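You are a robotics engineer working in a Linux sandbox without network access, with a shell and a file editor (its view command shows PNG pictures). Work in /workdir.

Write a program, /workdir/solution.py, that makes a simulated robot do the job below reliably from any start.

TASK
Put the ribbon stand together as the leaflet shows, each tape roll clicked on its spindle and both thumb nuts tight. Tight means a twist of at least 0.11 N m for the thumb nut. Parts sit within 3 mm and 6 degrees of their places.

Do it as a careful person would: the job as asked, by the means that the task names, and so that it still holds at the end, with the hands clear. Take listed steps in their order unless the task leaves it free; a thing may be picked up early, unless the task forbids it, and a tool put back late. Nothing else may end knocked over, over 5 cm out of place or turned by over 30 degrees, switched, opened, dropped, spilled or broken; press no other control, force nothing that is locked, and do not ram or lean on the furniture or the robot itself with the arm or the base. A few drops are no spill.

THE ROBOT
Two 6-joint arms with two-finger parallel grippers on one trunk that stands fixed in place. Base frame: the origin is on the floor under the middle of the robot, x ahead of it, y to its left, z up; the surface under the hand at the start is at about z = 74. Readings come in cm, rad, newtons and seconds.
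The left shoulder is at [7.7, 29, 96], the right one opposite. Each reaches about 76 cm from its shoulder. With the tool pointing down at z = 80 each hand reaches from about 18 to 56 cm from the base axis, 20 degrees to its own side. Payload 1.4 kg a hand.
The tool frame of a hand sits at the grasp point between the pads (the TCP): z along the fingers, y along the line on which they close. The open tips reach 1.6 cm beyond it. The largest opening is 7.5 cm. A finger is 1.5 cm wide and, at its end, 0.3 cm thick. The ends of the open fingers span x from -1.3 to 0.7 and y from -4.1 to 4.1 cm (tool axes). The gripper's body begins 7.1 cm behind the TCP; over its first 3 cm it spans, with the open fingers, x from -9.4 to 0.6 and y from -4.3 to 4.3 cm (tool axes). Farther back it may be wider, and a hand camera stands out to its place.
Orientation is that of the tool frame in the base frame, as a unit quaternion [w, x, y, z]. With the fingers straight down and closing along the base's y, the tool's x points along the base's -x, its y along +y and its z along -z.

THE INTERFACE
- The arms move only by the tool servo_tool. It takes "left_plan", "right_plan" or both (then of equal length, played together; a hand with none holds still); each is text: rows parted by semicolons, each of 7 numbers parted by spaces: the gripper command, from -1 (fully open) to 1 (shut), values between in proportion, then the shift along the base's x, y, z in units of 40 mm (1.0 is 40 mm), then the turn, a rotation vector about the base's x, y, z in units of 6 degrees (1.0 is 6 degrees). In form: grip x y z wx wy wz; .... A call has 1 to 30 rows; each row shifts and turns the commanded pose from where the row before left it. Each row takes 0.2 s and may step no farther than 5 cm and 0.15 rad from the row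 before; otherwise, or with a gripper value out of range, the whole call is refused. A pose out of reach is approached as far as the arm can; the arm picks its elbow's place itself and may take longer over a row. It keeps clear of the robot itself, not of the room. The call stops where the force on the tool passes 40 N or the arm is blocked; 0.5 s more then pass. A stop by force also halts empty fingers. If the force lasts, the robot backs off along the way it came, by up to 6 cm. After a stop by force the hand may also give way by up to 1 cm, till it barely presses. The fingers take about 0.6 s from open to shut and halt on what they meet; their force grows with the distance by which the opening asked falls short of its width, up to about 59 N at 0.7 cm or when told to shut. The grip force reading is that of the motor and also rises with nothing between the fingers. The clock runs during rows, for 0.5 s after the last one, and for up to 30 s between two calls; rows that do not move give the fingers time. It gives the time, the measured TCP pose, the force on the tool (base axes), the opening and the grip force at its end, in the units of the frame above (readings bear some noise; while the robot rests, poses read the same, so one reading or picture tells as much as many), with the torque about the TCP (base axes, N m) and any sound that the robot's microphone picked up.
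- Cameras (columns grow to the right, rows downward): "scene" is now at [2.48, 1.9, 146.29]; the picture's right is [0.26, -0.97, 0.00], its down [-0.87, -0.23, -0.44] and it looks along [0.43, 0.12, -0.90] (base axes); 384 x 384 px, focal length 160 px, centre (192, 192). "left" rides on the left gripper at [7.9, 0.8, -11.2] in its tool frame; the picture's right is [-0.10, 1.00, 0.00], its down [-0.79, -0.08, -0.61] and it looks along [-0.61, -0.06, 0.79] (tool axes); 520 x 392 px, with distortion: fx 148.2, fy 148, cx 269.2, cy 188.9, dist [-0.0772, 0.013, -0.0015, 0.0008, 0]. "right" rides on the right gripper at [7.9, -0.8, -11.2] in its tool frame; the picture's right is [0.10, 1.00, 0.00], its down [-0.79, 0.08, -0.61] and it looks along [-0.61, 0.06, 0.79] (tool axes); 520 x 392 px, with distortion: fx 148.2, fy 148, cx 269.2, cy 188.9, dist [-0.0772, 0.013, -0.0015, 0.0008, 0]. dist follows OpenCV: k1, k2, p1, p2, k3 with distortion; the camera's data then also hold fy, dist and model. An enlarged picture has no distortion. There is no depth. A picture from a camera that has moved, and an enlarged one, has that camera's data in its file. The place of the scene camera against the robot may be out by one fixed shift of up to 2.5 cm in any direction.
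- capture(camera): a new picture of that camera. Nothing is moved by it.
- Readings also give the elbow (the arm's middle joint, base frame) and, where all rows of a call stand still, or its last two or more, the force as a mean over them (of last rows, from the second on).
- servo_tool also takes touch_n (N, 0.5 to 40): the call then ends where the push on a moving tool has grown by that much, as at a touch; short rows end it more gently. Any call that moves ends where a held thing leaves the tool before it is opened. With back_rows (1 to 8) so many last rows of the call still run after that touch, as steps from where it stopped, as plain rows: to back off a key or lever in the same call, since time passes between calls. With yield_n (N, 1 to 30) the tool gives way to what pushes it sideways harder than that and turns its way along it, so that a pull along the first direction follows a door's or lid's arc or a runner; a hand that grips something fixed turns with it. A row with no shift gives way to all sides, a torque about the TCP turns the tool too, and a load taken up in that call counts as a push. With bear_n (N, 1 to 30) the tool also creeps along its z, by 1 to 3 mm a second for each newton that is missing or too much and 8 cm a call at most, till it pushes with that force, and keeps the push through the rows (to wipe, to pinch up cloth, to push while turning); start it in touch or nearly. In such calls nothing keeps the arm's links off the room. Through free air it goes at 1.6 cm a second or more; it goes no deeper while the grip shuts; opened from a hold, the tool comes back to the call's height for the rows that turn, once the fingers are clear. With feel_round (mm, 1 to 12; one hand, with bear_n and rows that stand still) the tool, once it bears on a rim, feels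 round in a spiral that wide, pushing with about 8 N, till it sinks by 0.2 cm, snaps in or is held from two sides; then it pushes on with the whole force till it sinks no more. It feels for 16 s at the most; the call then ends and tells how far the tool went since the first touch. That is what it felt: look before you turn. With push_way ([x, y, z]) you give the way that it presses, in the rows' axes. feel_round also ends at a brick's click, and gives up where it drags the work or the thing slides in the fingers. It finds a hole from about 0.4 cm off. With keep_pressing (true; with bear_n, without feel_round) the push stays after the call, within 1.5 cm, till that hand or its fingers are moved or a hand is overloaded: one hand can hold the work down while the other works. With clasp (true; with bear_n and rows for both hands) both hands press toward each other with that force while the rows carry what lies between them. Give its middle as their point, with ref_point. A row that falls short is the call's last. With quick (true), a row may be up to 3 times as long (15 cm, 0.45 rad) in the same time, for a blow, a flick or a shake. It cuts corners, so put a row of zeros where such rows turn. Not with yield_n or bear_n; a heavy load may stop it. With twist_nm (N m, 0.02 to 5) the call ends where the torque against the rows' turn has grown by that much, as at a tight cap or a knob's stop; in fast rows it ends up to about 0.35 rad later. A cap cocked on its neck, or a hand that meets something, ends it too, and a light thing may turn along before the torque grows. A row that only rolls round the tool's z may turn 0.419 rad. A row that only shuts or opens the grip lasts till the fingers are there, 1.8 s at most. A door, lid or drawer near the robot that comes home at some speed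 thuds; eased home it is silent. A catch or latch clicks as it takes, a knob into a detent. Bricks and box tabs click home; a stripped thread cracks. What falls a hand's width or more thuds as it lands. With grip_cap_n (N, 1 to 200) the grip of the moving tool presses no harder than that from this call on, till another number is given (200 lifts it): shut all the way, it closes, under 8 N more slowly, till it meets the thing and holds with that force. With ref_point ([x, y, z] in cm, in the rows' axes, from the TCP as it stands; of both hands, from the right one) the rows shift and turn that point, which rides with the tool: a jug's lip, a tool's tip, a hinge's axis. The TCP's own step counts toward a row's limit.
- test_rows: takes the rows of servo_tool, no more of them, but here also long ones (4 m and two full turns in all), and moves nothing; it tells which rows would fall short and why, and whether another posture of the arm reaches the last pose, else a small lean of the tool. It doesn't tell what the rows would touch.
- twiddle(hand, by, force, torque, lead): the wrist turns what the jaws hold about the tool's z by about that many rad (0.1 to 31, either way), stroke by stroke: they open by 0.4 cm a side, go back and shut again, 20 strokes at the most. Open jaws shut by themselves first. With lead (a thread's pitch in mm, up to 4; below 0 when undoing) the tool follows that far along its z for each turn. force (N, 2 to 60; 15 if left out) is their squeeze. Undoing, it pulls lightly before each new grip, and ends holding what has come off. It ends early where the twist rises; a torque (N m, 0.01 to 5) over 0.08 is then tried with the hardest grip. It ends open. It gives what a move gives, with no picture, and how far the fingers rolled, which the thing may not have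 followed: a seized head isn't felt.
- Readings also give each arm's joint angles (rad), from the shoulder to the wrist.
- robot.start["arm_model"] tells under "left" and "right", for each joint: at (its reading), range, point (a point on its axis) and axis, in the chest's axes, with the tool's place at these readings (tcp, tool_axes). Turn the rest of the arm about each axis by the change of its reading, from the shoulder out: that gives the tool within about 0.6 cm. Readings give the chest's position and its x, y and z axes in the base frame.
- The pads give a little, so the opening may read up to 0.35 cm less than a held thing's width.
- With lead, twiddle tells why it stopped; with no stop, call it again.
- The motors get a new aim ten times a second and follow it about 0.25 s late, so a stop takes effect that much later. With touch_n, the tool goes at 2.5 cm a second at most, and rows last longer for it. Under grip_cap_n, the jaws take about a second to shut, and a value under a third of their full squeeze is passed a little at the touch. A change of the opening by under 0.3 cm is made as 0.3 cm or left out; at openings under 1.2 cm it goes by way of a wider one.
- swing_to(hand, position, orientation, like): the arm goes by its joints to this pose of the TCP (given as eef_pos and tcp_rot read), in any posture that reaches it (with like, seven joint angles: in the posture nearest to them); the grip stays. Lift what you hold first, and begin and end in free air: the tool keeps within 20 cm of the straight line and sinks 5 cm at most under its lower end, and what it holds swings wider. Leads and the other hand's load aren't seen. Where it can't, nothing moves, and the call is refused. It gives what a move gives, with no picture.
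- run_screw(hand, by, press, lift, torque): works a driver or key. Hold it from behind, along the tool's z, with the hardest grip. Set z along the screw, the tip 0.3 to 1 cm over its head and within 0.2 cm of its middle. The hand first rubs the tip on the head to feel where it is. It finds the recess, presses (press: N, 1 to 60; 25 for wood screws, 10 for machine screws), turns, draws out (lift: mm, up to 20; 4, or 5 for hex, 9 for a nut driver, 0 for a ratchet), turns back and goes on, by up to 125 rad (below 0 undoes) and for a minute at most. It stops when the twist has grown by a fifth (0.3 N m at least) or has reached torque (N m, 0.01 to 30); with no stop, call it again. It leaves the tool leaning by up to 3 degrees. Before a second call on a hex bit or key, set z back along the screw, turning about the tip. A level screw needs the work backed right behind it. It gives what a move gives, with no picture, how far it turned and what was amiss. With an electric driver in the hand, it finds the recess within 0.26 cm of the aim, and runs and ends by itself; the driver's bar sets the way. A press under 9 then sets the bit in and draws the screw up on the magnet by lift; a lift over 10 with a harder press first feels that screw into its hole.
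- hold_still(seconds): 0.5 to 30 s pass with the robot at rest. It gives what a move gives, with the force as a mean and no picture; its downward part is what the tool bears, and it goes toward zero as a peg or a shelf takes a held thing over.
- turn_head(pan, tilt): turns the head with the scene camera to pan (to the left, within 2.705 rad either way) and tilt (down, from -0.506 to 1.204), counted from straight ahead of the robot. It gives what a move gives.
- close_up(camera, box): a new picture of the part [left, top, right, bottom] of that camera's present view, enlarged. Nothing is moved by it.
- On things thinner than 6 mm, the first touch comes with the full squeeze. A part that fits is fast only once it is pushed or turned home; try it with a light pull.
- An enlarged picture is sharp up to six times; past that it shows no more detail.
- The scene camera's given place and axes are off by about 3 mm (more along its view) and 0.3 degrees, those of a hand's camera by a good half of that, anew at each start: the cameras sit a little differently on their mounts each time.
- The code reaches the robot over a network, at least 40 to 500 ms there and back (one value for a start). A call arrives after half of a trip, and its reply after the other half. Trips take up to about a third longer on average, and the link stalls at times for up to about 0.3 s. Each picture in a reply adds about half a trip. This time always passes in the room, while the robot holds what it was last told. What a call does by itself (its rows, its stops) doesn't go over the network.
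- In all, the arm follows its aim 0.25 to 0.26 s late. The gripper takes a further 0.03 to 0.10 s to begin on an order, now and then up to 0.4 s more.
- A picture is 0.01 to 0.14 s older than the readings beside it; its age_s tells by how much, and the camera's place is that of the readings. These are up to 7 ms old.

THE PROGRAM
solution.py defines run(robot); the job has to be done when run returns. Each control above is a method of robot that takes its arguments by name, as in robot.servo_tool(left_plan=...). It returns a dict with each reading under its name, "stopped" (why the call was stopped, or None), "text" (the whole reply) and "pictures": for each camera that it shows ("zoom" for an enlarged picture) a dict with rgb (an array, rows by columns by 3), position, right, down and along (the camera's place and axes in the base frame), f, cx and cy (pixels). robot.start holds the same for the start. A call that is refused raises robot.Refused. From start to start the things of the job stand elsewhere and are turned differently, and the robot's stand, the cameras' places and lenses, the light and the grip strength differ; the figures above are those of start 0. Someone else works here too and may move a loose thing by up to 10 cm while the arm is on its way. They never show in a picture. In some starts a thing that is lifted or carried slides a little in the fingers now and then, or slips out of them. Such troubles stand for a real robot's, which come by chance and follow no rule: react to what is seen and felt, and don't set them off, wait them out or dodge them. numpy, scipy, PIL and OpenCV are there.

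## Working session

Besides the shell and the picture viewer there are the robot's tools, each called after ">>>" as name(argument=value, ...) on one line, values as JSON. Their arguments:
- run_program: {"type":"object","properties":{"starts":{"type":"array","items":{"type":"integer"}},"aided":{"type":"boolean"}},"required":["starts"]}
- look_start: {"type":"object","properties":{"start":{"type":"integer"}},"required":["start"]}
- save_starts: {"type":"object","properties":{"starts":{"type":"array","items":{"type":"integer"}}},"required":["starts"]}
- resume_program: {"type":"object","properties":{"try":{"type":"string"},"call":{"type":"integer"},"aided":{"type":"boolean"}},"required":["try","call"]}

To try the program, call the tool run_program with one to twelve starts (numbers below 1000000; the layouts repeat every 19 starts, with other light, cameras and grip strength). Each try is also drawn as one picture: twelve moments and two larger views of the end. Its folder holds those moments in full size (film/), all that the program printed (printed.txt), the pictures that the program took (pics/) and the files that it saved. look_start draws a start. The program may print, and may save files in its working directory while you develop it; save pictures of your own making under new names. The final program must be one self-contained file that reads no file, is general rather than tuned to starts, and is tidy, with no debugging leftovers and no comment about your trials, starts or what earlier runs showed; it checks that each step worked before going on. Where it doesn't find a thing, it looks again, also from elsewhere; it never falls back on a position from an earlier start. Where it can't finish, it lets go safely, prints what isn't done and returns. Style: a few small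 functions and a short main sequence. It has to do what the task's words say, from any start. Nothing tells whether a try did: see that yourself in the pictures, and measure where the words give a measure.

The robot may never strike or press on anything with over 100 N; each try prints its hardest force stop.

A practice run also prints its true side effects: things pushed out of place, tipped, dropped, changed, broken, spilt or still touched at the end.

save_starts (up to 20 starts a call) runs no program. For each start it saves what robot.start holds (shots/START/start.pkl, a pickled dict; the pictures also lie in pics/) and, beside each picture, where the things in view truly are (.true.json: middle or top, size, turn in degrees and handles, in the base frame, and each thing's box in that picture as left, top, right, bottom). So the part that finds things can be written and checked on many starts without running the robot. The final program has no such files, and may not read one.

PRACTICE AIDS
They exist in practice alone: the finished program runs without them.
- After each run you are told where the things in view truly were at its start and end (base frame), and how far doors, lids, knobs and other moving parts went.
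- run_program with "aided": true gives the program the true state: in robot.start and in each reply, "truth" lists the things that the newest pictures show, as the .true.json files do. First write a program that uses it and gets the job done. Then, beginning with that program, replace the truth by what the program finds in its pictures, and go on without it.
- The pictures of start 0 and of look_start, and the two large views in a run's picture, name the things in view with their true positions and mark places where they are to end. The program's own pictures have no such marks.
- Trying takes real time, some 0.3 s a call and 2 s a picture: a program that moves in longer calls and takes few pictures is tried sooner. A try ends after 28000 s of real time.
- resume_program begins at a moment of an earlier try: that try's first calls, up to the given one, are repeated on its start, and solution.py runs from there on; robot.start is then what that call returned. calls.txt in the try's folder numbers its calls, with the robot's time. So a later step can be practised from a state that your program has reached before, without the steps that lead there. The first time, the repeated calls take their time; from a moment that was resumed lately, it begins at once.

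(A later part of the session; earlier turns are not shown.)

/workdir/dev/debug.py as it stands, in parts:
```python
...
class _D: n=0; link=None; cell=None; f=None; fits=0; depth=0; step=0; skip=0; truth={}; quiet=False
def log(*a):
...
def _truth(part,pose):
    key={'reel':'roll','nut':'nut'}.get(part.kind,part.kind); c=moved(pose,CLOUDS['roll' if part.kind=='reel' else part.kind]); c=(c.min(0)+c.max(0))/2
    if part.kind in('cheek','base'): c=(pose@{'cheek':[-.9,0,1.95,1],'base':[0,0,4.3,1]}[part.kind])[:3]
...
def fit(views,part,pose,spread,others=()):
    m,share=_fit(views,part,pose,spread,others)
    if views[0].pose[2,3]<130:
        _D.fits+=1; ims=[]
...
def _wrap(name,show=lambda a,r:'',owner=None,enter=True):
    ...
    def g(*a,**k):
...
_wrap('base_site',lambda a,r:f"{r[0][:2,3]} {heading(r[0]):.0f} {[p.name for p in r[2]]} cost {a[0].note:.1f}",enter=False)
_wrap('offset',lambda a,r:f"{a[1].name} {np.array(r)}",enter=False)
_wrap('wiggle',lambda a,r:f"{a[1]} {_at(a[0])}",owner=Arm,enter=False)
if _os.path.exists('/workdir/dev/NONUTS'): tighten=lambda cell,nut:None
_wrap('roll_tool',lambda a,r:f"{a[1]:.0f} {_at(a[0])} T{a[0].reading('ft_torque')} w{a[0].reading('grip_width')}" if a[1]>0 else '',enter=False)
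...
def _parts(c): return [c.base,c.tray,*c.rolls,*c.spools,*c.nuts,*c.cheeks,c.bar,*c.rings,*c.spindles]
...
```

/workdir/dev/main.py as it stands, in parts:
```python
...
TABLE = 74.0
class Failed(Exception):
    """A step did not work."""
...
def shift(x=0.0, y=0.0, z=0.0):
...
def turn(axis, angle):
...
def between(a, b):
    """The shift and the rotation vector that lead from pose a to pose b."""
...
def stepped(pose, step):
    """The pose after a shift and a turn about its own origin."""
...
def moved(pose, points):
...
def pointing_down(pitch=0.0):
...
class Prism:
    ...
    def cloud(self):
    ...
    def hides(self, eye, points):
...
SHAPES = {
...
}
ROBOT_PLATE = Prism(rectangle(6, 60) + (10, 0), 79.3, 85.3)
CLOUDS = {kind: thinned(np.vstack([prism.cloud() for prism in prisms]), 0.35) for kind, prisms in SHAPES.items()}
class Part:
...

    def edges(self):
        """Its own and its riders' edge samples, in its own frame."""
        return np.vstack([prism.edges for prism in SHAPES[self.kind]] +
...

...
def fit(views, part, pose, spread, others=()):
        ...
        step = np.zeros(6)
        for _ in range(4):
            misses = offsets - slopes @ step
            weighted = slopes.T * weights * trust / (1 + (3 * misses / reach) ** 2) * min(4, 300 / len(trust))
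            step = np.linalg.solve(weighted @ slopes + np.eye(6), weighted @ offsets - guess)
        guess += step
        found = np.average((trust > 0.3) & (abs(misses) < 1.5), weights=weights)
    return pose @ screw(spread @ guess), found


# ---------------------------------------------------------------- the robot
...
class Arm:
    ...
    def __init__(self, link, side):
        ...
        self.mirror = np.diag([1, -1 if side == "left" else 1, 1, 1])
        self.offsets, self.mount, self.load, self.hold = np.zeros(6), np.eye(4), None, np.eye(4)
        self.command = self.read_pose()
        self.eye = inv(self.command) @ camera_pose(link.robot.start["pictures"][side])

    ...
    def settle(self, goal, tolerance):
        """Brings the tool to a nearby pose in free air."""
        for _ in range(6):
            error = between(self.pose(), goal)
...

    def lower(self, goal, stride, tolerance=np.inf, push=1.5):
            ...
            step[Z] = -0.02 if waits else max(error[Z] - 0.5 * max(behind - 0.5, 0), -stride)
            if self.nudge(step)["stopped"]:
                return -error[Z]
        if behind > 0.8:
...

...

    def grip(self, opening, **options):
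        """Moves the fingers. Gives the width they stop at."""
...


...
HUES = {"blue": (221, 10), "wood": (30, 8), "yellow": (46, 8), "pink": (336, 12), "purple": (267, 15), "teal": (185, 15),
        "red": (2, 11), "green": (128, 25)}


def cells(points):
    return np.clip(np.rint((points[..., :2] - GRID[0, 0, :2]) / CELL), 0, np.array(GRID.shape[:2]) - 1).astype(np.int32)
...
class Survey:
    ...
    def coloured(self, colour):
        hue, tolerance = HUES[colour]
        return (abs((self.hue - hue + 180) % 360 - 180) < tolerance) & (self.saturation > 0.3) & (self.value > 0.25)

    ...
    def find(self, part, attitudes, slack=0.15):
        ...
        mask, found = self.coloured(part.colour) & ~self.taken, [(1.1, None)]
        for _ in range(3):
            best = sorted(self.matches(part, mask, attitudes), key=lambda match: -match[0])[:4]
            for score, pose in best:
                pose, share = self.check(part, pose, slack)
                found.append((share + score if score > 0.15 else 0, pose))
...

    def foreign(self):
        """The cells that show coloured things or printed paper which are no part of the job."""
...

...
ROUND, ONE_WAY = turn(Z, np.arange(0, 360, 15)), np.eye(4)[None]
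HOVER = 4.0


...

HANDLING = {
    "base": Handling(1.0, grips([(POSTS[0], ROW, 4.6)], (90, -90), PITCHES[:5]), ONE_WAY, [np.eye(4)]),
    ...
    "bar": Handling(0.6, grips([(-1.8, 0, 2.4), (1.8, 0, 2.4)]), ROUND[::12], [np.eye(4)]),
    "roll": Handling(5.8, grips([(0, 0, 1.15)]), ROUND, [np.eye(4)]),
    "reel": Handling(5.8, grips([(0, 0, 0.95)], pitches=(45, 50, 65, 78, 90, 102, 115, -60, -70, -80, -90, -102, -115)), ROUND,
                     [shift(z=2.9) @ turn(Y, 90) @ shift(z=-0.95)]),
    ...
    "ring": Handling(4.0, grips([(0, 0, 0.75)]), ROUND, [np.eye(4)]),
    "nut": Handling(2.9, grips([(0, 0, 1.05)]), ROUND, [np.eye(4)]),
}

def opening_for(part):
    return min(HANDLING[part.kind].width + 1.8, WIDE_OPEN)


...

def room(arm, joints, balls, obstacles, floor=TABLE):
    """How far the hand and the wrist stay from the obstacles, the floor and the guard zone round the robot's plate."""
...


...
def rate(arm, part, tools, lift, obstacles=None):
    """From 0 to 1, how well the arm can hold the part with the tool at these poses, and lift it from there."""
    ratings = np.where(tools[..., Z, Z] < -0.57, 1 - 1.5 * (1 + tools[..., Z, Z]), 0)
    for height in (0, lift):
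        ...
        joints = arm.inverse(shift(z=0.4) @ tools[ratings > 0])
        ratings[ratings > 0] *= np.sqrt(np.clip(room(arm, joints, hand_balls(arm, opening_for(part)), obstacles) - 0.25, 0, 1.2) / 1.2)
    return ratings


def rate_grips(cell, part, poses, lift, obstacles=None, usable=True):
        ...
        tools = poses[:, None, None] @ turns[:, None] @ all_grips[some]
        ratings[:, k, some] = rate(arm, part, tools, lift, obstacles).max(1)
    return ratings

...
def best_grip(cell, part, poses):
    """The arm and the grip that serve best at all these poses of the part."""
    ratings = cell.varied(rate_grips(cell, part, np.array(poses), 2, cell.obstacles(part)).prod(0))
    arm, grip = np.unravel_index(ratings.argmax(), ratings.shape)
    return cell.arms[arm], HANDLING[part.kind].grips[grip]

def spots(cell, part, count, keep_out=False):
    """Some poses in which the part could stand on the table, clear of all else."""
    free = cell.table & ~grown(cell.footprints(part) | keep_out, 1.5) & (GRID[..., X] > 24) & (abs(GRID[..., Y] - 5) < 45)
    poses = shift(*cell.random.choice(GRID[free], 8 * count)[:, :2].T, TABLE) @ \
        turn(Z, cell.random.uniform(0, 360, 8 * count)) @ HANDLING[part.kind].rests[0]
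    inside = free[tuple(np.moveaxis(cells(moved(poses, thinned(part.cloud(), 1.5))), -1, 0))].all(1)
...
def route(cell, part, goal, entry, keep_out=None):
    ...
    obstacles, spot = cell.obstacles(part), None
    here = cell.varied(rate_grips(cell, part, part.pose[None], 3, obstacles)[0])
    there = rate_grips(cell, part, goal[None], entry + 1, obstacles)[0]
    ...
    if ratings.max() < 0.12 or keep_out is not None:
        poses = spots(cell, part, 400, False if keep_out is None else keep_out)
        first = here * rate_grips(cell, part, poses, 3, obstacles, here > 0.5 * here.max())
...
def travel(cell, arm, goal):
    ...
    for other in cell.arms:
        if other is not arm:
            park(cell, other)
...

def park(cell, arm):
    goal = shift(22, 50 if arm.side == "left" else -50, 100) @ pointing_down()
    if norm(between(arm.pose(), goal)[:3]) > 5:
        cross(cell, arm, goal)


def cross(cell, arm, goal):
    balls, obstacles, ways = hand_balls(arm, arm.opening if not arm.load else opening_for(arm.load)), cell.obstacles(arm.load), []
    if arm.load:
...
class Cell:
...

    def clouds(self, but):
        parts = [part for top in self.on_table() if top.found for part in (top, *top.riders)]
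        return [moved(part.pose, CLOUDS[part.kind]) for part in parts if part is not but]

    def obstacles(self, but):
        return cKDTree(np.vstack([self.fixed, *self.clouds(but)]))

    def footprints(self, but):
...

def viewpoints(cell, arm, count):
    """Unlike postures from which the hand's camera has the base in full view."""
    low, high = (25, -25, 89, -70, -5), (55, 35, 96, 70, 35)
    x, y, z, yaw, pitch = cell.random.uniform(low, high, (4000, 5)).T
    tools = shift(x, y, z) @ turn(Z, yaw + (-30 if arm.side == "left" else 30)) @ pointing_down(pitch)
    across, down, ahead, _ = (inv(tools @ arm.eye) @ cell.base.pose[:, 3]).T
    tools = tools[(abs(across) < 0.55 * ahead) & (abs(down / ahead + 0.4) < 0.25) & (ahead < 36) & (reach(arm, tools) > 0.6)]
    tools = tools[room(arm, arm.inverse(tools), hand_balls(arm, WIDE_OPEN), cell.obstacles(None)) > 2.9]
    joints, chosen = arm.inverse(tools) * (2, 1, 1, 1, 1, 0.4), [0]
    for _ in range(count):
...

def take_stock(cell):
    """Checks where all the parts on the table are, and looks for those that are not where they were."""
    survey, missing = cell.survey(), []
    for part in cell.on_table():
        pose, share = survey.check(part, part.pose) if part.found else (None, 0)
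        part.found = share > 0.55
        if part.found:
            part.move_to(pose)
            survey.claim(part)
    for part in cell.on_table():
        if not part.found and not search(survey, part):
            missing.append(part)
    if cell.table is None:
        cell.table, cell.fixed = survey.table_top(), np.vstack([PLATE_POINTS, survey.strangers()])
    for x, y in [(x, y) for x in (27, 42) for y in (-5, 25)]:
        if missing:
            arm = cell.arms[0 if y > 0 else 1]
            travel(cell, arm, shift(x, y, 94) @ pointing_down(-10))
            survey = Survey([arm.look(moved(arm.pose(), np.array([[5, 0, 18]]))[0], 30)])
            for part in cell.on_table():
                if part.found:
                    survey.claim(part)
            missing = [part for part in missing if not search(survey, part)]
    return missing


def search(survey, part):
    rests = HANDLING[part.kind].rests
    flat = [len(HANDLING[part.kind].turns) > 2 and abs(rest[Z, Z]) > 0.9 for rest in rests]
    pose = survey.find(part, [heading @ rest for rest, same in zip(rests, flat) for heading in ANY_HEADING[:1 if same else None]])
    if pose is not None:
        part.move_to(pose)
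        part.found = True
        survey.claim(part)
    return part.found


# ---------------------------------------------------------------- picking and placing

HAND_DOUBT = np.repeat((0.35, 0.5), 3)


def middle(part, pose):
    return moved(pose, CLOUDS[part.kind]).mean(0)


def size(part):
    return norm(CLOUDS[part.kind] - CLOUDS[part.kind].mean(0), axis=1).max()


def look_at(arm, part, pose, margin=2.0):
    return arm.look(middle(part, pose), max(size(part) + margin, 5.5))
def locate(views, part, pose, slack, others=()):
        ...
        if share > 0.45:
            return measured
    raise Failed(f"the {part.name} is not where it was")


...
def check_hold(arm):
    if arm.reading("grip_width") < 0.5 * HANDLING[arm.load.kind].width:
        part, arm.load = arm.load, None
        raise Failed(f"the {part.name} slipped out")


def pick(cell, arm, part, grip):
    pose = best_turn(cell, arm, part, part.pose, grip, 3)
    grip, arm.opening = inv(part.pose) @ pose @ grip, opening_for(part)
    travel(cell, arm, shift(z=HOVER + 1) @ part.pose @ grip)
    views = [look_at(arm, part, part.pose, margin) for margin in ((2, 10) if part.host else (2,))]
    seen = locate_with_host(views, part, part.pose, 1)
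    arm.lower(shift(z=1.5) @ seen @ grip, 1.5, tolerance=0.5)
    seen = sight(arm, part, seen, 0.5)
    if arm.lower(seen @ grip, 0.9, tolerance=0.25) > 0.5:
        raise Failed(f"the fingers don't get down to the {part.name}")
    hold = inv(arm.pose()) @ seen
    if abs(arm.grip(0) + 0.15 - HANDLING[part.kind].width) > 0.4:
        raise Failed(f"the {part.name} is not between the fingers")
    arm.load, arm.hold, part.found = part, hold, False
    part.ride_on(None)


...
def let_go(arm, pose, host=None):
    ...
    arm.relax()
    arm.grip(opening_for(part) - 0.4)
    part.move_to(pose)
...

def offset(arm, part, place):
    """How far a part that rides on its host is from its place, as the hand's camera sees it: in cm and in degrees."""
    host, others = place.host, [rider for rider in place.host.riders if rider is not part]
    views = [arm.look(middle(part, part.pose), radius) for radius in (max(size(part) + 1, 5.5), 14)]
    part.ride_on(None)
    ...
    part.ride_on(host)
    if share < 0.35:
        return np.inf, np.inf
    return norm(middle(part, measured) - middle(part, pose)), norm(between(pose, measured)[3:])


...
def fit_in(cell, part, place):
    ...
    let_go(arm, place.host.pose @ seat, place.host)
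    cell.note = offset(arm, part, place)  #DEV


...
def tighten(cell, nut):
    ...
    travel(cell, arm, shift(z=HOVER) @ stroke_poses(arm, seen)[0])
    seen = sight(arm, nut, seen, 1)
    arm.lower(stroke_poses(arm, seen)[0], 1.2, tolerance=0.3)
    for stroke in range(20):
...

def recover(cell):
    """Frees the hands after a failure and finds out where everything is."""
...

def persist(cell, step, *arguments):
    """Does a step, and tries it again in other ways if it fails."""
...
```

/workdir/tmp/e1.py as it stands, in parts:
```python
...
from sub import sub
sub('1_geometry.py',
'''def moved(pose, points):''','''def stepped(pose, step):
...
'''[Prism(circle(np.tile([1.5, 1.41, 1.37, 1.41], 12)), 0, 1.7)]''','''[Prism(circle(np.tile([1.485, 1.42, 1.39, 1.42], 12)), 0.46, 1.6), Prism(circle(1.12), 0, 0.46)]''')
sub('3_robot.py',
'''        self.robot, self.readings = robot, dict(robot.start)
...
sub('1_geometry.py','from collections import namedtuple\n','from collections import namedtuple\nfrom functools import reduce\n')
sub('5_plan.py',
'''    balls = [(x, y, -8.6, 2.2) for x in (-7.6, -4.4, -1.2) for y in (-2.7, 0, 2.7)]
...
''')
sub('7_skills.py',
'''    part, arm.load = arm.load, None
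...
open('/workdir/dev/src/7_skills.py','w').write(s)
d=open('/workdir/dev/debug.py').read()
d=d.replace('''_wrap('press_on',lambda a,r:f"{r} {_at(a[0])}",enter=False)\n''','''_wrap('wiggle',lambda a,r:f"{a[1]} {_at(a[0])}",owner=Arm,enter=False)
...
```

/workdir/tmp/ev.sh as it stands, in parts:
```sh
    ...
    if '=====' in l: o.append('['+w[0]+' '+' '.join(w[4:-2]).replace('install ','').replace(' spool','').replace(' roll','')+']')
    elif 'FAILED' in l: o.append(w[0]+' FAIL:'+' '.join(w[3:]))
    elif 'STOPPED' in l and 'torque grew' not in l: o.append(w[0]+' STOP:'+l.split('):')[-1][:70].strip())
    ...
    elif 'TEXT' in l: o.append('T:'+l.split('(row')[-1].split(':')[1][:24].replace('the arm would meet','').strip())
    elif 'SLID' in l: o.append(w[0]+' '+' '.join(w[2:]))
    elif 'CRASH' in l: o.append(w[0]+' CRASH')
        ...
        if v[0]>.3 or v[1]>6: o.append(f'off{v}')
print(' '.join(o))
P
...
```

```bash
cd /workdir && cp -r dev/src tmp/src_041
cat > tmp/e.py <<'E'
import sys; sys.path.insert(0,'/workdir/dev')
from sub import sub
sub('1_geometry.py','''ROBOT_PLATE =''','''SHAPES.update({"flat cheek": SHAPES["cheek"], "flat bar": SHAPES["bar"]})
ROBOT_PLATE =''','''    def edges(self):
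''','''    def lose(self):
        self.ride_on(None)
        self.found = False

    def middle(self, pose):
        return moved(pose, CLOUDS[self.kind]).mean(0)

    def size(self):
        return norm(CLOUDS[self.kind] - CLOUDS[self.kind].mean(0), axis=1).max()

    def edges(self):
''')
sub('3_robot.py','''            if self.nudge(step)["stopped"]:
                return''','''            reply = self.nudge(step)
            if reply["stopped"] or "robot's body" in reply["text"]:
                return''','''self.load, self.hold = np.zeros(6), np.eye(4), None, np.eye(4)
''','''self.load, self.hold, self.width = np.zeros(6), np.eye(4), None, np.eye(4), 0.0
''','''    def grip(self''','''    def holds(self):
        return abs(self.reading("grip_width") - self.width) < 0.5 * self.width

    def grip(self''')
sub('4_survey.py','''        "red": (2, 11), "green": (128, 25)}
''','''        "red": (2, 11), "green": (128, 25)}
ANY_ATTITUDE = np.array([turn(Z, yaw) @ turn(Y, pitch) @ turn(X, roll)
                         for yaw in range(0, 360, 15) for pitch in (-20, 0, 20) for roll in range(-180, 180, 15)])
''','''        hue, tolerance = HUES''','''        if colour == "black":
            return (self.saturation < 0.4) & (self.value < 0.42) & (self.value > 0)
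        hue, tolerance = HUES''','''    def foreign(self):''','''    def patches(self, part, known):
        """The patches of the part's colour that the known parts don't explain, and the cells that they do."""
        explained, eye = np.zeros_like(self.taken), self.views[0].pose[:, 3]
        for other in known:
            if other.colour == part.colour:
                explained |= grown(self.shadow(other, other.pose), 0.4)
        for prism, place in self.views[0].blinds:
            explained |= grown(prism.hides((inv(place) @ eye)[:3], moved(inv(place), GRID.reshape(-1, 3))).reshape(explained.shape), 0.4)
        count, labels = cv2.connectedComponents(np.uint8(grown(depth(self.coloured(part.colour) & ~explained) > 0.4, 0.8)))
        patches = [depth(labels == k) > 0.4 for k in range(1, count)]
        return [patch for patch in patches if 1.5 < patch.sum() * CELL ** 2 < 8 * part.size() ** 2], explained

    def recognise(self, part, patch, explained, others):
        """The pose in which the part, in any attitude, explains this patch best, and the share of its edges that were found."""
        hull, eye, guesses, fits = covered(GRID[patch]), self.views[0].pose[:3, 3], [], []
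        ray, lowest = GRID[hull].mean(0) - eye, -0.1 if part.kind in ("spool", "roll", "ring") else -2
        for attitude in ANY_ATTITUDE[ANY_ATTITUDE[:, Z, Z] > lowest] @ shift(*-part.middle(np.eye(4))):
            for height in np.array([0, 2, 5]) + TABLE - moved(attitude, CLOUDS[part.kind])[:, Z].min():
                pose = shift(*eye + ray * (height - eye[Z]) / ray[Z]) @ attitude
                shadow = self.shadow(part, pose)
                guesses.append((np.count_nonzero(shadow & hull) / np.count_nonzero(shadow & ~explained | hull), pose))
        for overlap, pose in sorted(guesses, key=lambda guess: -guess[0])[:60:2]:
            for spreads in ((0.5, 0.5, 1.0, 9, 9, 9), (0.2, 0.2, 0.5, 3, 3, 3)):
                pose, share = fit(self.views[1:], part, pose, doubt(pose, (shift(*part.middle(pose)), spreads)), others)
            shadow = self.shadow(part, pose) & ~explained
            overlap = np.count_nonzero(shadow & hull) / np.count_nonzero(shadow | hull)
            fits.append((share + overlap - 0.3 * max(TABLE - 0.5 - moved(pose, CLOUDS[part.kind])[:, Z].min(), 0), pose))
        return max(fits, key=lambda entry: entry[0])

    def foreign(self):''')
sub('5_plan.py','''    "roll": Handling(''','''    "flat cheek": Handling(4.3, flat_grips([(-5.6, 2.15)], 0.5), ONE_WAY, []),
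    "flat bar": Handling(3.0, flat_grips([(-1.8, 1.5), (1.8, 1.5)], 0.3), ONE_WAY, []),
    "roll": Handling(''','''HANDLING = {''','''def flat_grips(points, half_thickness):
    """Grips across the edges of a plate that lies on either face."""
    return np.vstack([shift(x, 0, z) @ turn(X, face) @ grips([(0, 0, 0.65 - half_thickness)], (0, 180), (0, 10, 20, 30, -12))
                      for x, z in points for face in (90, -90)])


HANDLING = {''','''pitches=(45, 50, 65, 78, 90, 102, 115, -60, -70, -80, -90, -102, -115)''','''pitches=(30, 45, 50, 65, 78, 90, 102, 115, 130, -60, -70, -80, -90, -102, -115, -135)''',
'''    "nut": Handling(2.9, grips([(0, 0, 1.05)]), ROUND, [np.eye(4)]),''','''    "nut": Handling(2.9, grips([(0, 0, 1.05)], pitches=(*PITCHES, -50, -135)), ROUND, [np.eye(4), shift(z=1.5) @ turn(Y, 90) @ shift(z=-1)]),''',
'''def opening_for(part):
    return min(HANDLING[part.kind].width + 1.8, WIDE_OPEN)
''','''def opening_for(width):
    return min(width + 1.8, WIDE_OPEN)
''','hand_balls(arm, opening_for(part))','hand_balls(arm, opening_for(HANDLING[part.kind].width))',
'''1 - 1.5 * (1 + tools[..., Z, Z]), 0)''','''(1 - 1.5 * (1 + tools[..., Z, Z])) * (1 - abs(tools[..., Z, Y])), 0)''',
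'''        ratings[:, k, some] = rate(arm, part, tools, lift, obstacles).max(1)
''','''        ratings[:, k, some] = rate(arm, part, tools, lift, obstacles).max(1) * (arm.load is None)
''','''    ratings = cell.varied(rate_grips(cell, part, np.array(poses), 2, cell.obstacles(part)).prod(0))
''','''    ratings = cell.varied(rate_grips(cell, part, shift(z=cell.variety) @ np.array(poses), 2, cell.obstacles(part)).prod(0))
    if ratings.max() == 0:
        raise Failed(f"no hand can get at the {part.name}")
''','''def spots(cell, part, count, keep_out=False):
    """Some poses in which the part could stand on the table, clear of all else."""''','''def spots(cell, part, rests, count, keep_out=False):
    """Some poses in which the part could rest on the table, clear of all else."""''',
'''8 * count)) @ HANDLING[part.kind].rests[0]''','''8 * count)) @ cell.random.choice(rests, 8 * count)''',
'''rate_grips(cell, part, part.pose[None], 3, obstacles)[0])''','''rate_grips(cell, part, shift(z=cell.variety) @ part.pose[None], 3, obstacles)[0])''',
'spots(cell, part, 400,','spots(cell, part, HANDLING[part.kind].rests, 400,',
'''        if other is not arm:''','''        if other is not arm and not other.load:''',
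'''hand_balls(arm, arm.opening if not arm.load else opening_for(arm.load))''','''hand_balls(arm, opening_for(arm.width) if arm.load else arm.opening)''',
'''def room(arm''','''def hand_points(arm, tool, opening):
    """Points all over the hand at this pose."""
    balls, sides = np.delete(hand_balls(arm, opening), (2, 3), 0), np.vstack([np.eye(3), -np.eye(3)])
    return moved(tool, (balls[:, None, :3] + balls[:, None, 3:] * sides).reshape(-1, 3))


def room(arm''')
s=open('/workdir/dev/src/6_cell.py').read()
a=s.index('def take_stock'); s=s[:a]+'''def take_stock(cell):
    """Checks where all the parts on the table are, and looks for those that are not where they were."""
    survey, first = cell.survey(), cell.table is None
    for part in cell.on_table():
        pose, share = survey.check(part, part.pose) if part.found else (None, 0)
        part.found = share > 0.55
        if part.found:
            part.move_to(pose)
            survey.claim(part)
    for part in cell.on_table():
        if not part.found and (first or part in (cell.base, cell.tray)):
            search(survey, part)
    if first:
        cell.table, cell.fixed = survey.table_top(), np.vstack([PLATE_POINTS, survey.strangers()])
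    for part in cell.on_table():
        if not part.found:
            hunt(cell, survey, part)


def search(survey, part):
    """Looks in the head's pictures for a part that stands upright on the table."""
    pose = survey.find(part, ANY_HEADING[:1 if len(HANDLING[part.kind].turns) > 1 else None])
    if pose is not None:
        part.move_to(pose)
        part.found = True
        survey.claim(part)


def hunt(cell, survey, part):
    """Looks from close by at each patch of the part's colour, then all over the table, for the part in any attitude."""
    def nearest(points, to):
        return sorted(points, key=lambda point: norm((point - to)[:2]))

    last, table = part.middle(part.pose), grown(cell.table, 3)
    points = nearest([GRID[patch].mean(0) for patch in survey.patches(part, cell.known())[0] if table[patch].any()], last)[:4]
    points += nearest([(x, y, TABLE) for x in (22, 45) for y in (-20, 5, 30)] + [np.r_[last[:2], TABLE]] * (last[Z] > TABLE), last)
    for point in map(np.array, points):
        choices = [(arm, tool) for arm in cell.arms for tool in vantages(cell, arm, point)]
        if not choices:
            continue
        arm, tool = min(choices, key=lambda choice: norm(((choice[1] @ choice[0].eye)[:3, 3] - point) * (2, 2, 1)))
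        travel(cell, arm, tool)
        wide = arm.look(point, 30)
        seen = [GRID[patch].mean(0) for patch in Survey([wide]).patches(part, cell.known())[0] if table[patch].any()]
        for spot in nearest(seen, point)[:2]:
            close = Survey([wide, arm.look(spot, part.size() + 2.5)])
            patches, explained = close.patches(part, cell.known())
            others = [solid for other in cell.on_table() if other.found for solid in other.solids(other.pose)]
            for patch in [patch for patch in patches if norm(GRID[patch].mean(0) - spot) < 3]:
                quality, pose = close.recognise(part, patch, explained, others)
                recognised(close, part, pose, quality, others)  #DEV
                if quality > 1.3:
                    part.move_to(pose)
                    part.found = True
                    return
'''
open('/workdir/dev/src/6_cell.py','w').write(s)
sub('6_cell.py','''    def clouds(self, but):
        parts = [part for top in self.on_table() if top.found for part in (top, *top.riders)]
        return [moved(part.pose, CLOUDS[part.kind]) for part in parts if part is not but]

    def obstacles(self, but):
        return cKDTree(np.vstack([self.fixed, *self.clouds(but)]))
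''','''    def known(self):
        return [part for top in self.on_table() if top.found for part in (top, *top.riders)]

    def clouds(self, but):
        return [moved(part.pose, CLOUDS[part.kind]) for part in self.known() if part is not but]

    def obstacles(self, but):
        """All that is in a hand's way, but for one part. A hand that holds out a part for the other one is among it."""
        givers = [hand_points(arm, arm.pose(), arm.width) for arm in self.arms if arm.load and arm.load.found]
        return cKDTree(np.vstack([self.fixed, *self.clouds(but), *givers]))
''','''def viewpoints(cell, arm, count):
    """Unlike postures from which the hand's camera has the base in full view."""
    low, high = (25, -25, 89, -70, -5), (55, 35, 96, 70, 35)
    x, y, z, yaw, pitch = cell.random.uniform(low, high, (4000, 5)).T
    tools = shift(x, y, z) @ turn(Z, yaw + (-30 if arm.side == "left" else 30)) @ pointing_down(pitch)
    across, down, ahead, _ = (inv(tools @ arm.eye) @ cell.base.pose[:, 3]).T
    tools = tools[(abs(across) < 0.55 * ahead) & (abs(down / ahead + 0.4) < 0.25) & (ahead < 36) & (reach(arm, tools) > 0.6)]
    tools = tools[room(arm, arm.inverse(tools), hand_balls(arm, WIDE_OPEN), cell.obstacles(None)) > 2.9]
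''','''def vantages(cell, arm, point):
    """Poses of the tool from which the hand's camera has this point in full view."""
    low, high = (25, point[Y] - 30, 89, -70, -10), (58, point[Y] + 30, 96, 70, 35)
    x, y, z, yaw, pitch = cell.random.uniform(low, high, (5000, 5)).T
    tools = shift(x, y, z) @ turn(Z, yaw + (-30 if arm.side == "left" else 30)) @ pointing_down(pitch)
    across, down, ahead, _ = (inv(tools @ arm.eye) @ np.r_[point, 1]).T
    tools = tools[(abs(across) < 0.55 * ahead) & (abs(down / ahead + 0.45) < 0.25) & (ahead < 36) & (reach(arm, tools) > 0.6)]
    return tools[room(arm, arm.inverse(tools), hand_balls(arm, WIDE_OPEN), cell.obstacles(None)) > 2.9]


def viewpoints(cell, arm, count):
    """Unlike postures from which to look at the base."""
    tools = vantages(cell, arm, cell.base.pose[:3, 3])
''')
sub('7_skills.py','''def middle(part, pose):
    return moved(pose, CLOUDS[part.kind]).mean(0)


def size(part):
    return norm(CLOUDS[part.kind] - CLOUDS[part.kind].mean(0), axis=1).max()


''','','middle(part, ','part.middle(','size(part)','part.size()',
'''            return measured
    raise Failed(f"the {part.name} is not where''','''            return measured
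    part.lose()
    raise Failed(f"the {part.name} is not where''',
'''    if arm.reading("grip_width") < 0.5 * HANDLING[arm.load.kind].width:
        part, arm.load = arm.load, None
        raise Failed(f"the {part.name} slipped out")
''','''    if not arm.holds():
        raise Failed(f"the {arm.load.name} slipped out")
''','''    pose = best_turn(cell, arm, part, part.pose, grip, 3)
    grip, arm.opening = inv(part.pose) @ pose @ grip, opening_for(part)
    travel(cell, arm, shift(z=HOVER + 1) @ part.pose @ grip)
''','''    tool, arm.width = best_turn(cell, arm, part, part.pose, grip, 3) @ grip, HANDLING[part.kind].width
    grip, arm.opening = inv(part.pose) @ tool, opening_for(arm.width)
    aslant = -tool[:2, Y] * tool[Z, Y] / (1 - tool[Z, Y] ** 2)  # the way down keeps the part between the fingers
    travel(cell, arm, shift(*(HOVER + 1) * np.r_[aslant, 1]) @ tool)
''','''    arm.lower(shift(z=1.5) @ seen @ grip, 1.5, tolerance=0.5)
    seen = sight(arm, part, seen, 0.5)
''','''    arm.lower(shift(*1.5 * np.r_[aslant, 1]) @ seen @ grip, 1.5, tolerance=0.5)
    seen = sight(arm, part, seen, 0.5)
    for height in (1.0, 0.5) if norm(aslant) > 0.2 else ():
        arm.lower(shift(*height * np.r_[aslant, 1]) @ seen @ grip, 0.5, tolerance=0.25)
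''','''    if abs(arm.grip(0) + 0.15 - HANDLING[part.kind].width) > 0.4:
''','''    if abs(arm.grip(0) + 0.15 - arm.width) > 0.4:
        part.lose()
''','''    arm.load, arm.hold, part.found = part, hold, False
    part.ride_on(None)
''','''    arm.load, arm.hold = part, hold
    part.lose()
''','arm.grip(opening_for(part) - 0.4)','arm.grip(opening_for(arm.width) - 0.4)',
'''def offset(arm, part, place):
    """How far a part that rides on its host is from its place, as the hand's camera sees it: in cm and in degrees."""
    host, others = place.host, [rider for rider in place.host.riders if rider is not part]
    views =''','''def offset(arm, part):
    """How far a part is from its place on its host, as the hand's camera sees it."""
    host, views = part.host,''','''    if share < 0.35:
        return np.inf, np.inf
    return norm(part.middle(measured) - part.middle(pose)), norm(between(pose, measured)[3:])
''','''    return norm(part.middle(measured) - part.middle(pose)) if share > 0.35 else np.inf


def hold_out(cell, giver):
    """Holds a plate upright in the air, where the other hand can take it by its faces."""
    part, taker = giver.load, 1 - cell.arms.index(giver)
    x, y, z, yaw, lean = cell.random.uniform((30, -15, 88, 0, -15), (50, 15, 102, 360, 15), (3000, 5)).T
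    poses = shift(x, y, z) @ turn(Z, yaw) @ turn(X, lean)
    tools, balls = poses @ inv(giver.hold), hand_balls(cell.arms[taker], opening_for(HANDLING[part.kind].width))
    ratings = np.sqrt(reach(giver, tools) * reach(giver, tools @ shift(z=-8)))
    ratings *= room(giver, giver.inverse(tools), hand_balls(giver, WIDE_OPEN), cell.obstacles(part)) > 3
    apart = cKDTree(hand_points(giver, inv(giver.hold), giver.width)).query(moved(HANDLING[part.kind].grips, balls[:, :3]))[0]
    usable = (apart - balls[:, 3]).min(1) > 0.8
    ratings[ratings > 0] *= rate_grips(cell, part, poses[ratings > 0], HOVER + 1, None, usable)[:, taker].max(1)
    if ratings.max() == 0:
        raise Failed(f"the {part.name} can't be handed over")
    giver.rise(3)
    travel(cell, giver, shift(*tools[ratings.argmax()][:2, 3], 96) @ turn(Z, -30 if giver.side == "left" else 30) @ pointing_down())
    giver.glide(giver.inverse(tools[ratings.argmax()]))
    if not measure_hold(giver, look_at(giver, part, giver.pose() @ giver.hold), 2):
        raise Failed(f"the {part.name} can't be seen in the hand")
    part.pose, part.found = giver.pose() @ giver.hold, True


def raise_up(cell, part):
    """Takes a plate that has fallen flat by its edges and holds it out. Gives the arm."""
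    kind, part.kind = part.kind, "flat " + part.kind
    try:
        giver, grip = best_grip(cell, part, [part.pose])
        pick(cell, giver, part, grip)
    finally:
        part.kind = kind
    hold_out(cell, giver)
    return giver


def withdraw(cell, giver):
    giver.load = None
    giver.grip(opening_for(giver.width))
    giver.glide(giver.inverse(giver.pose() @ shift(z=-8)), 0.4)
    park(cell, giver)
''','''    for _ in range(3):
        arm, grip, spot = route(cell, part, place.host.pose @ place.pose, place.entry)
        pick(cell, arm, part, grip)
''','''    for _ in range(4):
        if not (part.host or part).found or not (place.host.host or place.host).found:
            raise Failed(f"the {part.name} or its place was not found")
        giver = raise_up(cell, part) if part.kind in ("cheek", "bar") and part.pose[Z, Z] < 0.72 else None
        arm, grip, spot = route(cell, part, place.host.pose @ place.pose, place.entry)
        pick(cell, arm, part, grip)
        if giver:
            withdraw(cell, giver)
''','''    cell.note = offset(arm, part, place)  #DEV
''','''    if offset(arm, part) > 0.8:
        part.lose()
        raise Failed(f"the {part.name} is not in its place")
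''','''    seen = sight(arm, nut, seen, 1)
''','''    seen = locate_with_host([look_at(arm, nut, seen, margin) for margin in (2, 10)], nut, seen, 1)
''')
s=open('/workdir/dev/src/8_main.py').read()
a=s.index('def recover'); b=s.index('def persist')
s=s[:a]+'''def set_aside(cell, arm):
    """Puts down what the hand holds: in its usual way if it can, else as it hangs in the fingers."""
    part, hanging = arm.load, pointing_down() @ arm.hold
    hanging = shift(*-part.middle(hanging)[:2], -moved(hanging, part.cloud())[:, Z].min()) @ hanging
    for rests in (HANDLING[part.kind].rests, [hanging]):
        poses = spots(cell, part, rests, 200)
        tools = shift(z=0.5) @ poses[:, None] @ HANDLING[part.kind].turns @ inv(arm.hold)
        ratings = cell.varied(rate(arm, part, tools, 3, cell.obstacles(None)).max(1))
        if ratings.any():
            return put_down(cell, arm, poses[ratings.argmax()])
    raise Failed(f"there is no room for the {part.name}")


def free_hands(cell):
    for arm in cell.arms:
        if arm.load and arm.holds():
            arm.load.lose()
        elif arm.load:
            arm.load.pose, arm.load.found, arm.load = arm.pose() @ arm.hold, False, None
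        if not arm.load and arm.pose()[X, 3] > 0:
            arm.grip(max(arm.opening, arm.reading("grip_width") + 1.4))
            arm.rise(HOVER)
    for arm in cell.arms:
        if arm.load:
            set_aside(cell, arm)


def recover(cell):
    """Frees the hands after a failure and finds out where everything is."""
    free_hands(cell)
    if cell.table is not None:
        take_stock(cell)


'''+s[b:]
s=s.replace(" and arm.pose()[X, 3] > 0:"," and abs(arm.pose()[Y, 3]) < 48 or arm.pose()[Z, 3] < 90 and not arm.load:") if 0 else s.replace("if not arm.load and arm.pose()[X, 3] > 0:","if not arm.load and not parked(arm):")
s=s.replace("range(6):","range(8):")
open('/workdir/dev/src/8_main.py','w').write(s)
sub('5_plan.py','''def park(cell, arm):
    goal = shift(22, 50 if arm.side == "left" else -50, 100) @ pointing_down()
    if norm(between(arm.pose(), goal)[:3]) > 5:
        cross(cell, arm, goal)
''','''def parked(arm):
    return norm(between(arm.pose(), arm.mirror @ PARKING @ arm.mirror)[:3]) < 5


def park(cell, arm):
    if not parked(arm):
        cross(cell, arm, arm.mirror @ PARKING @ arm.mirror)
''','''HOVER = 4.0
''','''HOVER, PARKING = 4.0, shift(22, -50, 100) @ pointing_down()
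''')
s=open('/workdir/dev/debug.py').read()
s=s.replace('''_wrap('offset',lambda a,r:f"{a[1].name} {np.array(r)}",enter=False)''','''_wrap('offset',lambda a,r:f"{a[1].name} [{r:.2f} 0]",enter=False)
for _n in('hunt','hold_out','withdraw','set_aside'): _wrap(_n)
_rec=Survey.recognise
def _r(self,part,patch,explained,others):
    _D.quiet=True
    try: r=_rec(self,part,patch,explained,others)
    finally: _D.quiet=False
    return r
Survey.recognise=_r
def recognised(close,part,pose,q,others):
    fit(close.views[1:],part,pose,np.eye(6)*1e-4,others); log('RECOG',part.name,'q %.2f'%q,'fit#',_D.fits,part.middle(pose),'tilt %.0f'%np.degrees(np.arccos(np.clip(pose[2,2],-1,1))))
    _pk.dump(dict(views=[(cv2.imencode('.png',np.uint8(v.rgb))[1],v.pose,v.focal,v.centre) for v in close.views],fingers=[q for p,q in close.views[0].blinds[1:]],part=part.name,cell=[(p.kind,p.pose,p.found,p.host and p.host.name) for p in _parts(_D.cell)],truth=_D.truth),open(f'ov/rec{_D.fits:04d}.pkl','wb'))
_R=np.random.default_rng(int(_os.getcwd().split('start')[-1]) if 'start' in _os.getcwd() else 0); _dropped=set(); _cross=cross
def cross(cell,arm,goal):
    if _os.path.exists('/workdir/dev/DROPS') and arm.load and arm.load.name not in _dropped and arm.load.kind in open('/workdir/dev/DROPS').read().split():
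        _dropped.add(arm.load.name); u=_R.choice([0,.3,.6,.8,1,1]); start=arm.pose(); g=stepped(start,u*between(start,goal)); g[2,3]=max(goal[2,3],start[2,3])+_R.uniform(0,3)*(u<1)
        if u: _cross(cell,arm,g)
        arm.grip(7.5); arm.grip(0); log('DROPPED',arm.load.name,u,arm.pose()[:3,3]); raise Failed('test drop')
    _cross(cell,arm,goal)''').replace("if views[0].pose[2,3]<130:","if views[0].pose[2,3]<130 and not _D.quiet:")
s=s.replace("""key={'reel':'roll','nut':'nut'}.get(part.kind,part.kind);""","""key={'reel':'roll'}.get(part.kind,part.kind).replace('flat ','');""")
open('/workdir/dev/debug.py','w').write(s)
s=open('/workdir/tmp/ev.sh').read()
s=s.replace("    elif 'SLID' in l","    elif 'RECOG' in l or 'DROPPED' in l: o.append(' '.join(w[2:]).replace('[ ','['))\n    elif 'test drop' in l: pass\n    elif 'SLID' in l").replace("    elif 'FAILED' in l:","    elif 'FAILED' in l and 'test drop' not in l:")
s=s.replace("print(' '.join(o))","t=' '.join(o); t=re.sub(r'(T:the )+','T:body ',t); t=re.sub(r'(\\[\\d+ [^\\]]*\\] (snap |w )?)+(\\[\\d+ [a-z][^\\]]*\\])',r'\\3',t); print(t.replace('; the commanded pose is now the measured',''))")
open('/workdir/tmp/ev.sh','w').write(s)
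E
python3 tmp/e.py && sh dev/build.sh 6 && python3 -m pyflakes dev/main.py 2>/dev/null | head; python3 -c "import solution" && echo "cheek bar" > dev/DROPS && touch dev/NONUTS && sh dev/build.sh 7
```

```text
(no output)
```

>>> run_program(starts=[1,6,3,16], aided=true)

```text
start 1: the program ran to its end; ended at 92 s after 78 calls; force stops 0; side effects: none; picture: runs/043_start1/film.png
truly, at the start (base frame, cm): ribbon stand base middle [39.5, -0.5, 78.3], turned -92.0 degrees; stand cheek middle [49.0, -20.7, 77.7], turned -94.0 degrees; stand cheek middle [48.7, -24.8, 77.7], turned -94.0 degrees; stand cheek middle [48.3, -29.0, 77.7], turned -94.0 degrees; tear bar middle [40.0, -25.2, 76.5], turned -94.0 degrees; tape spindle middle [35.5, -20.8, 77.0], turned -94.0 degrees; tape spindle middle [35.0, -28.3, 77.0], turned -94.0 degrees; pink ribbon spool middle [24.7, 20.1, 75.1], turned -43.0 degrees; gold ribbon spool middle [53.8, 17.6, 75.1], turned -79.0 degrees; purple ribbon spool middle [41.9, 23.0, 75.1], turned -143.0 degrees; teal ribbon spool middle [41.4, 32.5, 75.1], turned 16.0 degrees; spacer ring middle [29.5, -20.4, 77.0], turned -94.0 degrees; spacer ring middle [29.0, -27.9, 77.0], turned -94.0 degrees; red tape roll middle [26.9, 8.4, 74.9], turned -87.0 degrees; green tape roll middle [26.4, -8.9, 74.9], turned -110.0 degrees; thumb nut middle [55.1, 9.7, 74.9], turned 99.0 degrees
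truly, at the end (base frame, cm): ribbon stand base middle [39.5, -0.5, 78.3], turned -92.0 degrees; stand cheek middle [50.1, 1.8, 75.7], turned -2.0 degrees; stand cheek middle [48.7, -24.8, 77.7], turned -94.0 degrees; stand cheek middle [48.3, -29.0, 77.7], turned -94.0 degrees; tear bar middle [40.0, -25.2, 76.5], turned -94.0 degrees; tape spindle middle [35.5, -20.8, 77.0], turned -94.0 degrees; tape spindle middle [35.0, -28.3, 77.0], turned -94.0 degrees; pink ribbon spool middle [24.7, 20.1, 75.1], turned -43.0 degrees; gold ribbon spool middle [53.8, 17.6, 75.1], turned -79.0 degrees; purple ribbon spool middle [41.9, 23.0, 75.1], turned -143.0 degrees; teal ribbon spool middle [41.4, 32.5, 75.1], turned 16.0 degrees; spacer ring middle [29.5, -20.4, 77.0], turned -94.0 degrees; spacer ring middle [29.0, -27.9, 77.0], turned -94.0 degrees; red tape roll middle [26.9, 8.4, 74.9], turned -87.0 degrees; green tape roll middle [26.4, -8.9, 74.9], turned -110.0 degrees; thumb nut middle [55.1, 9.7, 74.9], turned 99.0 degrees
CRASH

start 6: the program ran to its end; ended at 102 s after 80 calls; force stops 0; side effects: none; picture: runs/043_start6/film.png
truly, at the start (base frame, cm): ribbon stand base middle [40.5, 1.0, 78.3], turned -90.0 degrees; stand cheek middle [47.3, -17.5, 77.7], turned -91.0 degrees; stand cheek middle [47.3, -21.7, 77.7], turned -91.0 degrees; stand cheek middle [47.2, -25.9, 77.7], turned -91.0 degrees; tear bar middle [38.7, -22.6, 76.5], turned -91.0 degrees; tape spindle middle [33.9, -18.5, 77.0], turned -91.0 degrees; tape spindle middle [33.8, -26.0, 77.0], turned -91.0 degrees; pink ribbon spool middle [44.6, 23.5, 75.1], turned 146.0 degrees; gold ribbon spool middle [55.8, 7.8, 75.1], turned 173.0 degrees;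 purple ribbon spool middle [34.7, 31.4, 75.1], turned 113.0 degrees; teal ribbon spool middle [60.9, 29.7, 75.1], turned -2.0 degrees; spacer ring middle [27.9, -18.4, 77.0], turned -91.0 degrees; spacer ring middle [27.8, -25.9, 77.0], turned -91.0 degrees; red tape roll middle [22.4, 26.8, 74.9], turned -89.0 degrees; green tape roll middle [23.8, 2.8, 74.9], turned -83.0 degrees; thumb nut middle [36.5, 19.2, 74.9], turned 82.0 degrees
truly, at the end (base frame, cm): ribbon stand base middle [40.5, 1.0, 78.3], turned -90.0 degrees; stand cheek middle [45.4, 3.6, 76.7], turned -51.0 degrees; stand cheek middle [47.3, -21.7, 77.7], turned -91.0 degrees; stand cheek middle [47.2, -25.9, 77.7], turned -91.0 degrees; tear bar middle [38.7, -22.6, 76.5], turned -91.0 degrees; tape spindle middle [33.9, -18.5, 77.0], turned -91.0 degrees; tape spindle middle [33.8, -26.0, 77.0], turned -91.0 degrees; pink ribbon spool middle [44.6, 23.5, 75.1], turned 146.0 degrees; gold ribbon spool middle [55.8, 7.8, 75.1], turned 173.0 degrees; purple ribbon spool middle [34.7, 31.4, 75.1], turned 113.0 degrees; teal ribbon spool middle [60.9, 29.7, 75.1], turned -2.0 degrees; spacer ring middle [27.9, -18.4, 77.0], turned -91.0 degrees; spacer ring middle [27.8, -25.9, 77.0], turned -91.0 degrees; red tape roll middle [22.4, 26.8, 74.9], turned -89.0 degrees; green tape roll middle [23.8, 2.8, 74.9], turned -83.0 degrees; thumb nut middle [36.5, 19.2, 74.9], turned 82.0 degrees
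CRASH

start 3: the program ran to its end; ended at 119 s after 86 calls; force stops 0; side effects: none; picture: runs/043_start3/film.png
truly, at the start (base frame, cm): ribbon stand base middle [40.5, 6.0, 78.3], turned -90.0 degrees; stand cheek middle [44.5, -14.2, 77.7], turned -87.0 degrees; stand cheek middle [44.7, -18.4, 77.7], turned -87.0 degrees; stand cheek middle [44.9, -22.6, 77.7], turned -87.0 degrees; tear bar middle [36.2, -19.7, 76.5], turned -87.0 degrees; tape spindle middle [31.2, -16.0, 77.0], turned -87.0 degrees; tape spindle middle [31.5, -23.5, 77.0], turned -87.0 degrees; pink ribbon spool middle [41.8, 25.6, 75.1], turned 112.0 degrees; gold ribbon spool middle [48.2, 35.6, 75.1], turned 55.0 degrees; purple ribbon spool middle [26.4, 25.9, 75.1], turned 65.0 degrees; teal ribbon spool middle [26.1, 35.2, 75.1], turned 58.0 degrees; spacer ring middle [25.2, -16.2, 77.0], turned -87.0 degrees; spacer ring middle [25.5, -23.7, 77.0], turned -87.0 degrees; red tape roll middle [24.9, 11.1, 74.9], turned 41.0 degrees; green tape roll middle [20.6, 0.4, 74.9], turned -110.0 degrees; thumb nut middle [53.1, 9.9, 74.9], turned -113.0 degrees
truly, at the end (base frame, cm): ribbon stand base middle [40.5, 6.0, 78.3], turned -90.0 degrees; stand cheek middle [41.2, 20.2, 76.7], turned 73.0 degrees; stand cheek middle [44.7, -18.4, 77.7], turned -87.0 degrees; stand cheek middle [44.9, -22.6, 77.7], turned -87.0 degrees; tear bar middle [36.2, -19.7, 76.5], turned -87.0 degrees; tape spindle middle [31.2, -16.0, 77.0], turned -87.0 degrees; tape spindle middle [31.5, -23.4, 77.0], turned -87.0 degrees; pink ribbon spool middle [41.8, 25.7, 75.1], turned 112.0 degrees; gold ribbon spool middle [48.2, 35.6, 75.1], turned 55.0 degrees; purple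 ribbon spool middle [26.4, 25.9, 75.1], turned 65.0 degrees; teal ribbon spool middle [26.1, 35.2, 75.1], turned 58.0 degrees; spacer ring middle [25.2, -16.2, 77.0], turned -87.0 degrees; spacer ring middle [25.5, -23.7, 77.0], turned -87.0 degrees; red tape roll middle [24.9, 11.1, 74.9], turned 41.0 degrees; green tape roll middle [20.6, 0.4, 74.9], turned -110.0 degrees; thumb nut middle [53.1, 9.9, 74.9], turned -113.0 degrees
CRASH

start 16: the program ran to its end; ended at 81 s after 57 calls; force stops 0; side effects: none; picture: runs/043_start16/film.png
truly, at the start (base frame, cm): ribbon stand base middle [38.9, 13.8, 78.3], turned -98.0 degrees; stand cheek middle [42.7, -8.5, 77.7], turned -91.0 degrees; stand cheek middle [42.6, -12.7, 77.7], turned -91.0 degrees; stand cheek middle [42.5, -16.9, 77.7], turned -91.0 degrees; tear bar middle [34.0, -13.5, 76.5], turned -91.0 degrees; tape spindle middle [29.2, -9.4, 77.0], turned -91.0 degrees; tape spindle middle [29.1, -16.9, 77.0], turned -91.0 degrees; pink ribbon spool middle [36.0, 43.5, 75.1], turned -84.0 degrees; gold ribbon spool middle [55.1, 37.8, 75.1], turned -146.0 degrees; purple ribbon spool middle [37.4, 33.6, 75.1], turned 154.0 degrees; teal ribbon spool middle [56.9, 14.1, 75.1], turned -77.0 degrees; spacer ring middle [23.2, -9.2, 77.0], turned -91.0 degrees; spacer ring middle [23.1, -16.7, 77.0], turned -91.0 degrees; red tape roll middle [22.6, 15.6, 74.9], turned 159.0 degrees; green tape roll middle [21.9, 5.2, 74.9], turned -147.0 degrees; thumb nut middle [25.7, 23.7, 74.9], turned -64.0 degrees
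truly, at the end (base frame, cm): ribbon stand base middle [38.9, 13.8, 78.3], turned -98.0 degrees; stand cheek middle [42.7, -8.5, 77.7], turned -91.0 degrees; stand cheek middle [42.6, -12.7, 77.7], turned -91.0 degrees; stand cheek middle [42.5, -16.9, 77.7], turned -91.0 degrees; tear bar middle [34.0, -13.5, 76.5], turned -91.0 degrees; tape spindle middle [29.2, -9.4, 77.0], turned -91.0 degrees; tape spindle middle [29.1, -16.9, 77.0], turned -91.0 degrees; pink ribbon spool middle [36.0, 43.5, 75.1], turned -84.0 degrees; gold ribbon spool middle [55.1, 37.8, 75.1], turned -146.0 degrees; purple ribbon spool middle [37.4, 33.6, 75.1], turned 154.0 degrees; teal ribbon spool middle [56.9, 14.1, 75.1], turned -77.0 degrees; spacer ring middle [23.2, -9.2, 77.0], turned -91.0 degrees; spacer ring middle [23.1, -16.7, 77.0], turned -91.0 degrees; red tape roll middle [22.6, 15.6, 74.9], turned 159.0 degrees; green tape roll middle [21.9, 5.2, 74.9], turned -147.0 degrees; thumb nut middle [25.7, 23.7, 74.9], turned -64.0 degrees
CRASH
```

```bash
cd /workdir; sh tmp/ev.sh 043 | cut -c1-1500; grep -h -A14 CRASH runs/043*/out.txt | tail -12
```

```text
## 043_start1
[41 cheek 1] DROPPED cheek 1 0.6 [45.26 -1.56 86.38] 69 CRASH END 89.0
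## 043_start16
[0 g] T:body [40 g] 48 CRASH END 74.3
## 043_start3
[42 cheek 1] DROPPED cheek 1 1.0 [40.63 17.73 83.63] 77 CRASH END 112.8
## 043_start6
[45 cheek 1] DROPPED cheek 1 0.6 [43.51 -0.23 84.55] 71 CRASH END 97.5
         ~~~~^^^^^^^
  File "solution.py", line 1468, in run
    persist(cell, install, left[0], places[left[0]])
    ~~~~~~~^^^^^^^^^^^^^^^^^^^^^^^^^^^^^^^^^^^^^^^^^
  File "solution.py", line 1582, in persist
    return _persist(cell,step,*a)
  File "solution.py", line 1451, in persist
    recover(cell)
    ~~~~~~~^^^^^^
  File "solution.py", line 1519, in g
    try: r=f(*a,**k)
           ~^^^^^^^^
```

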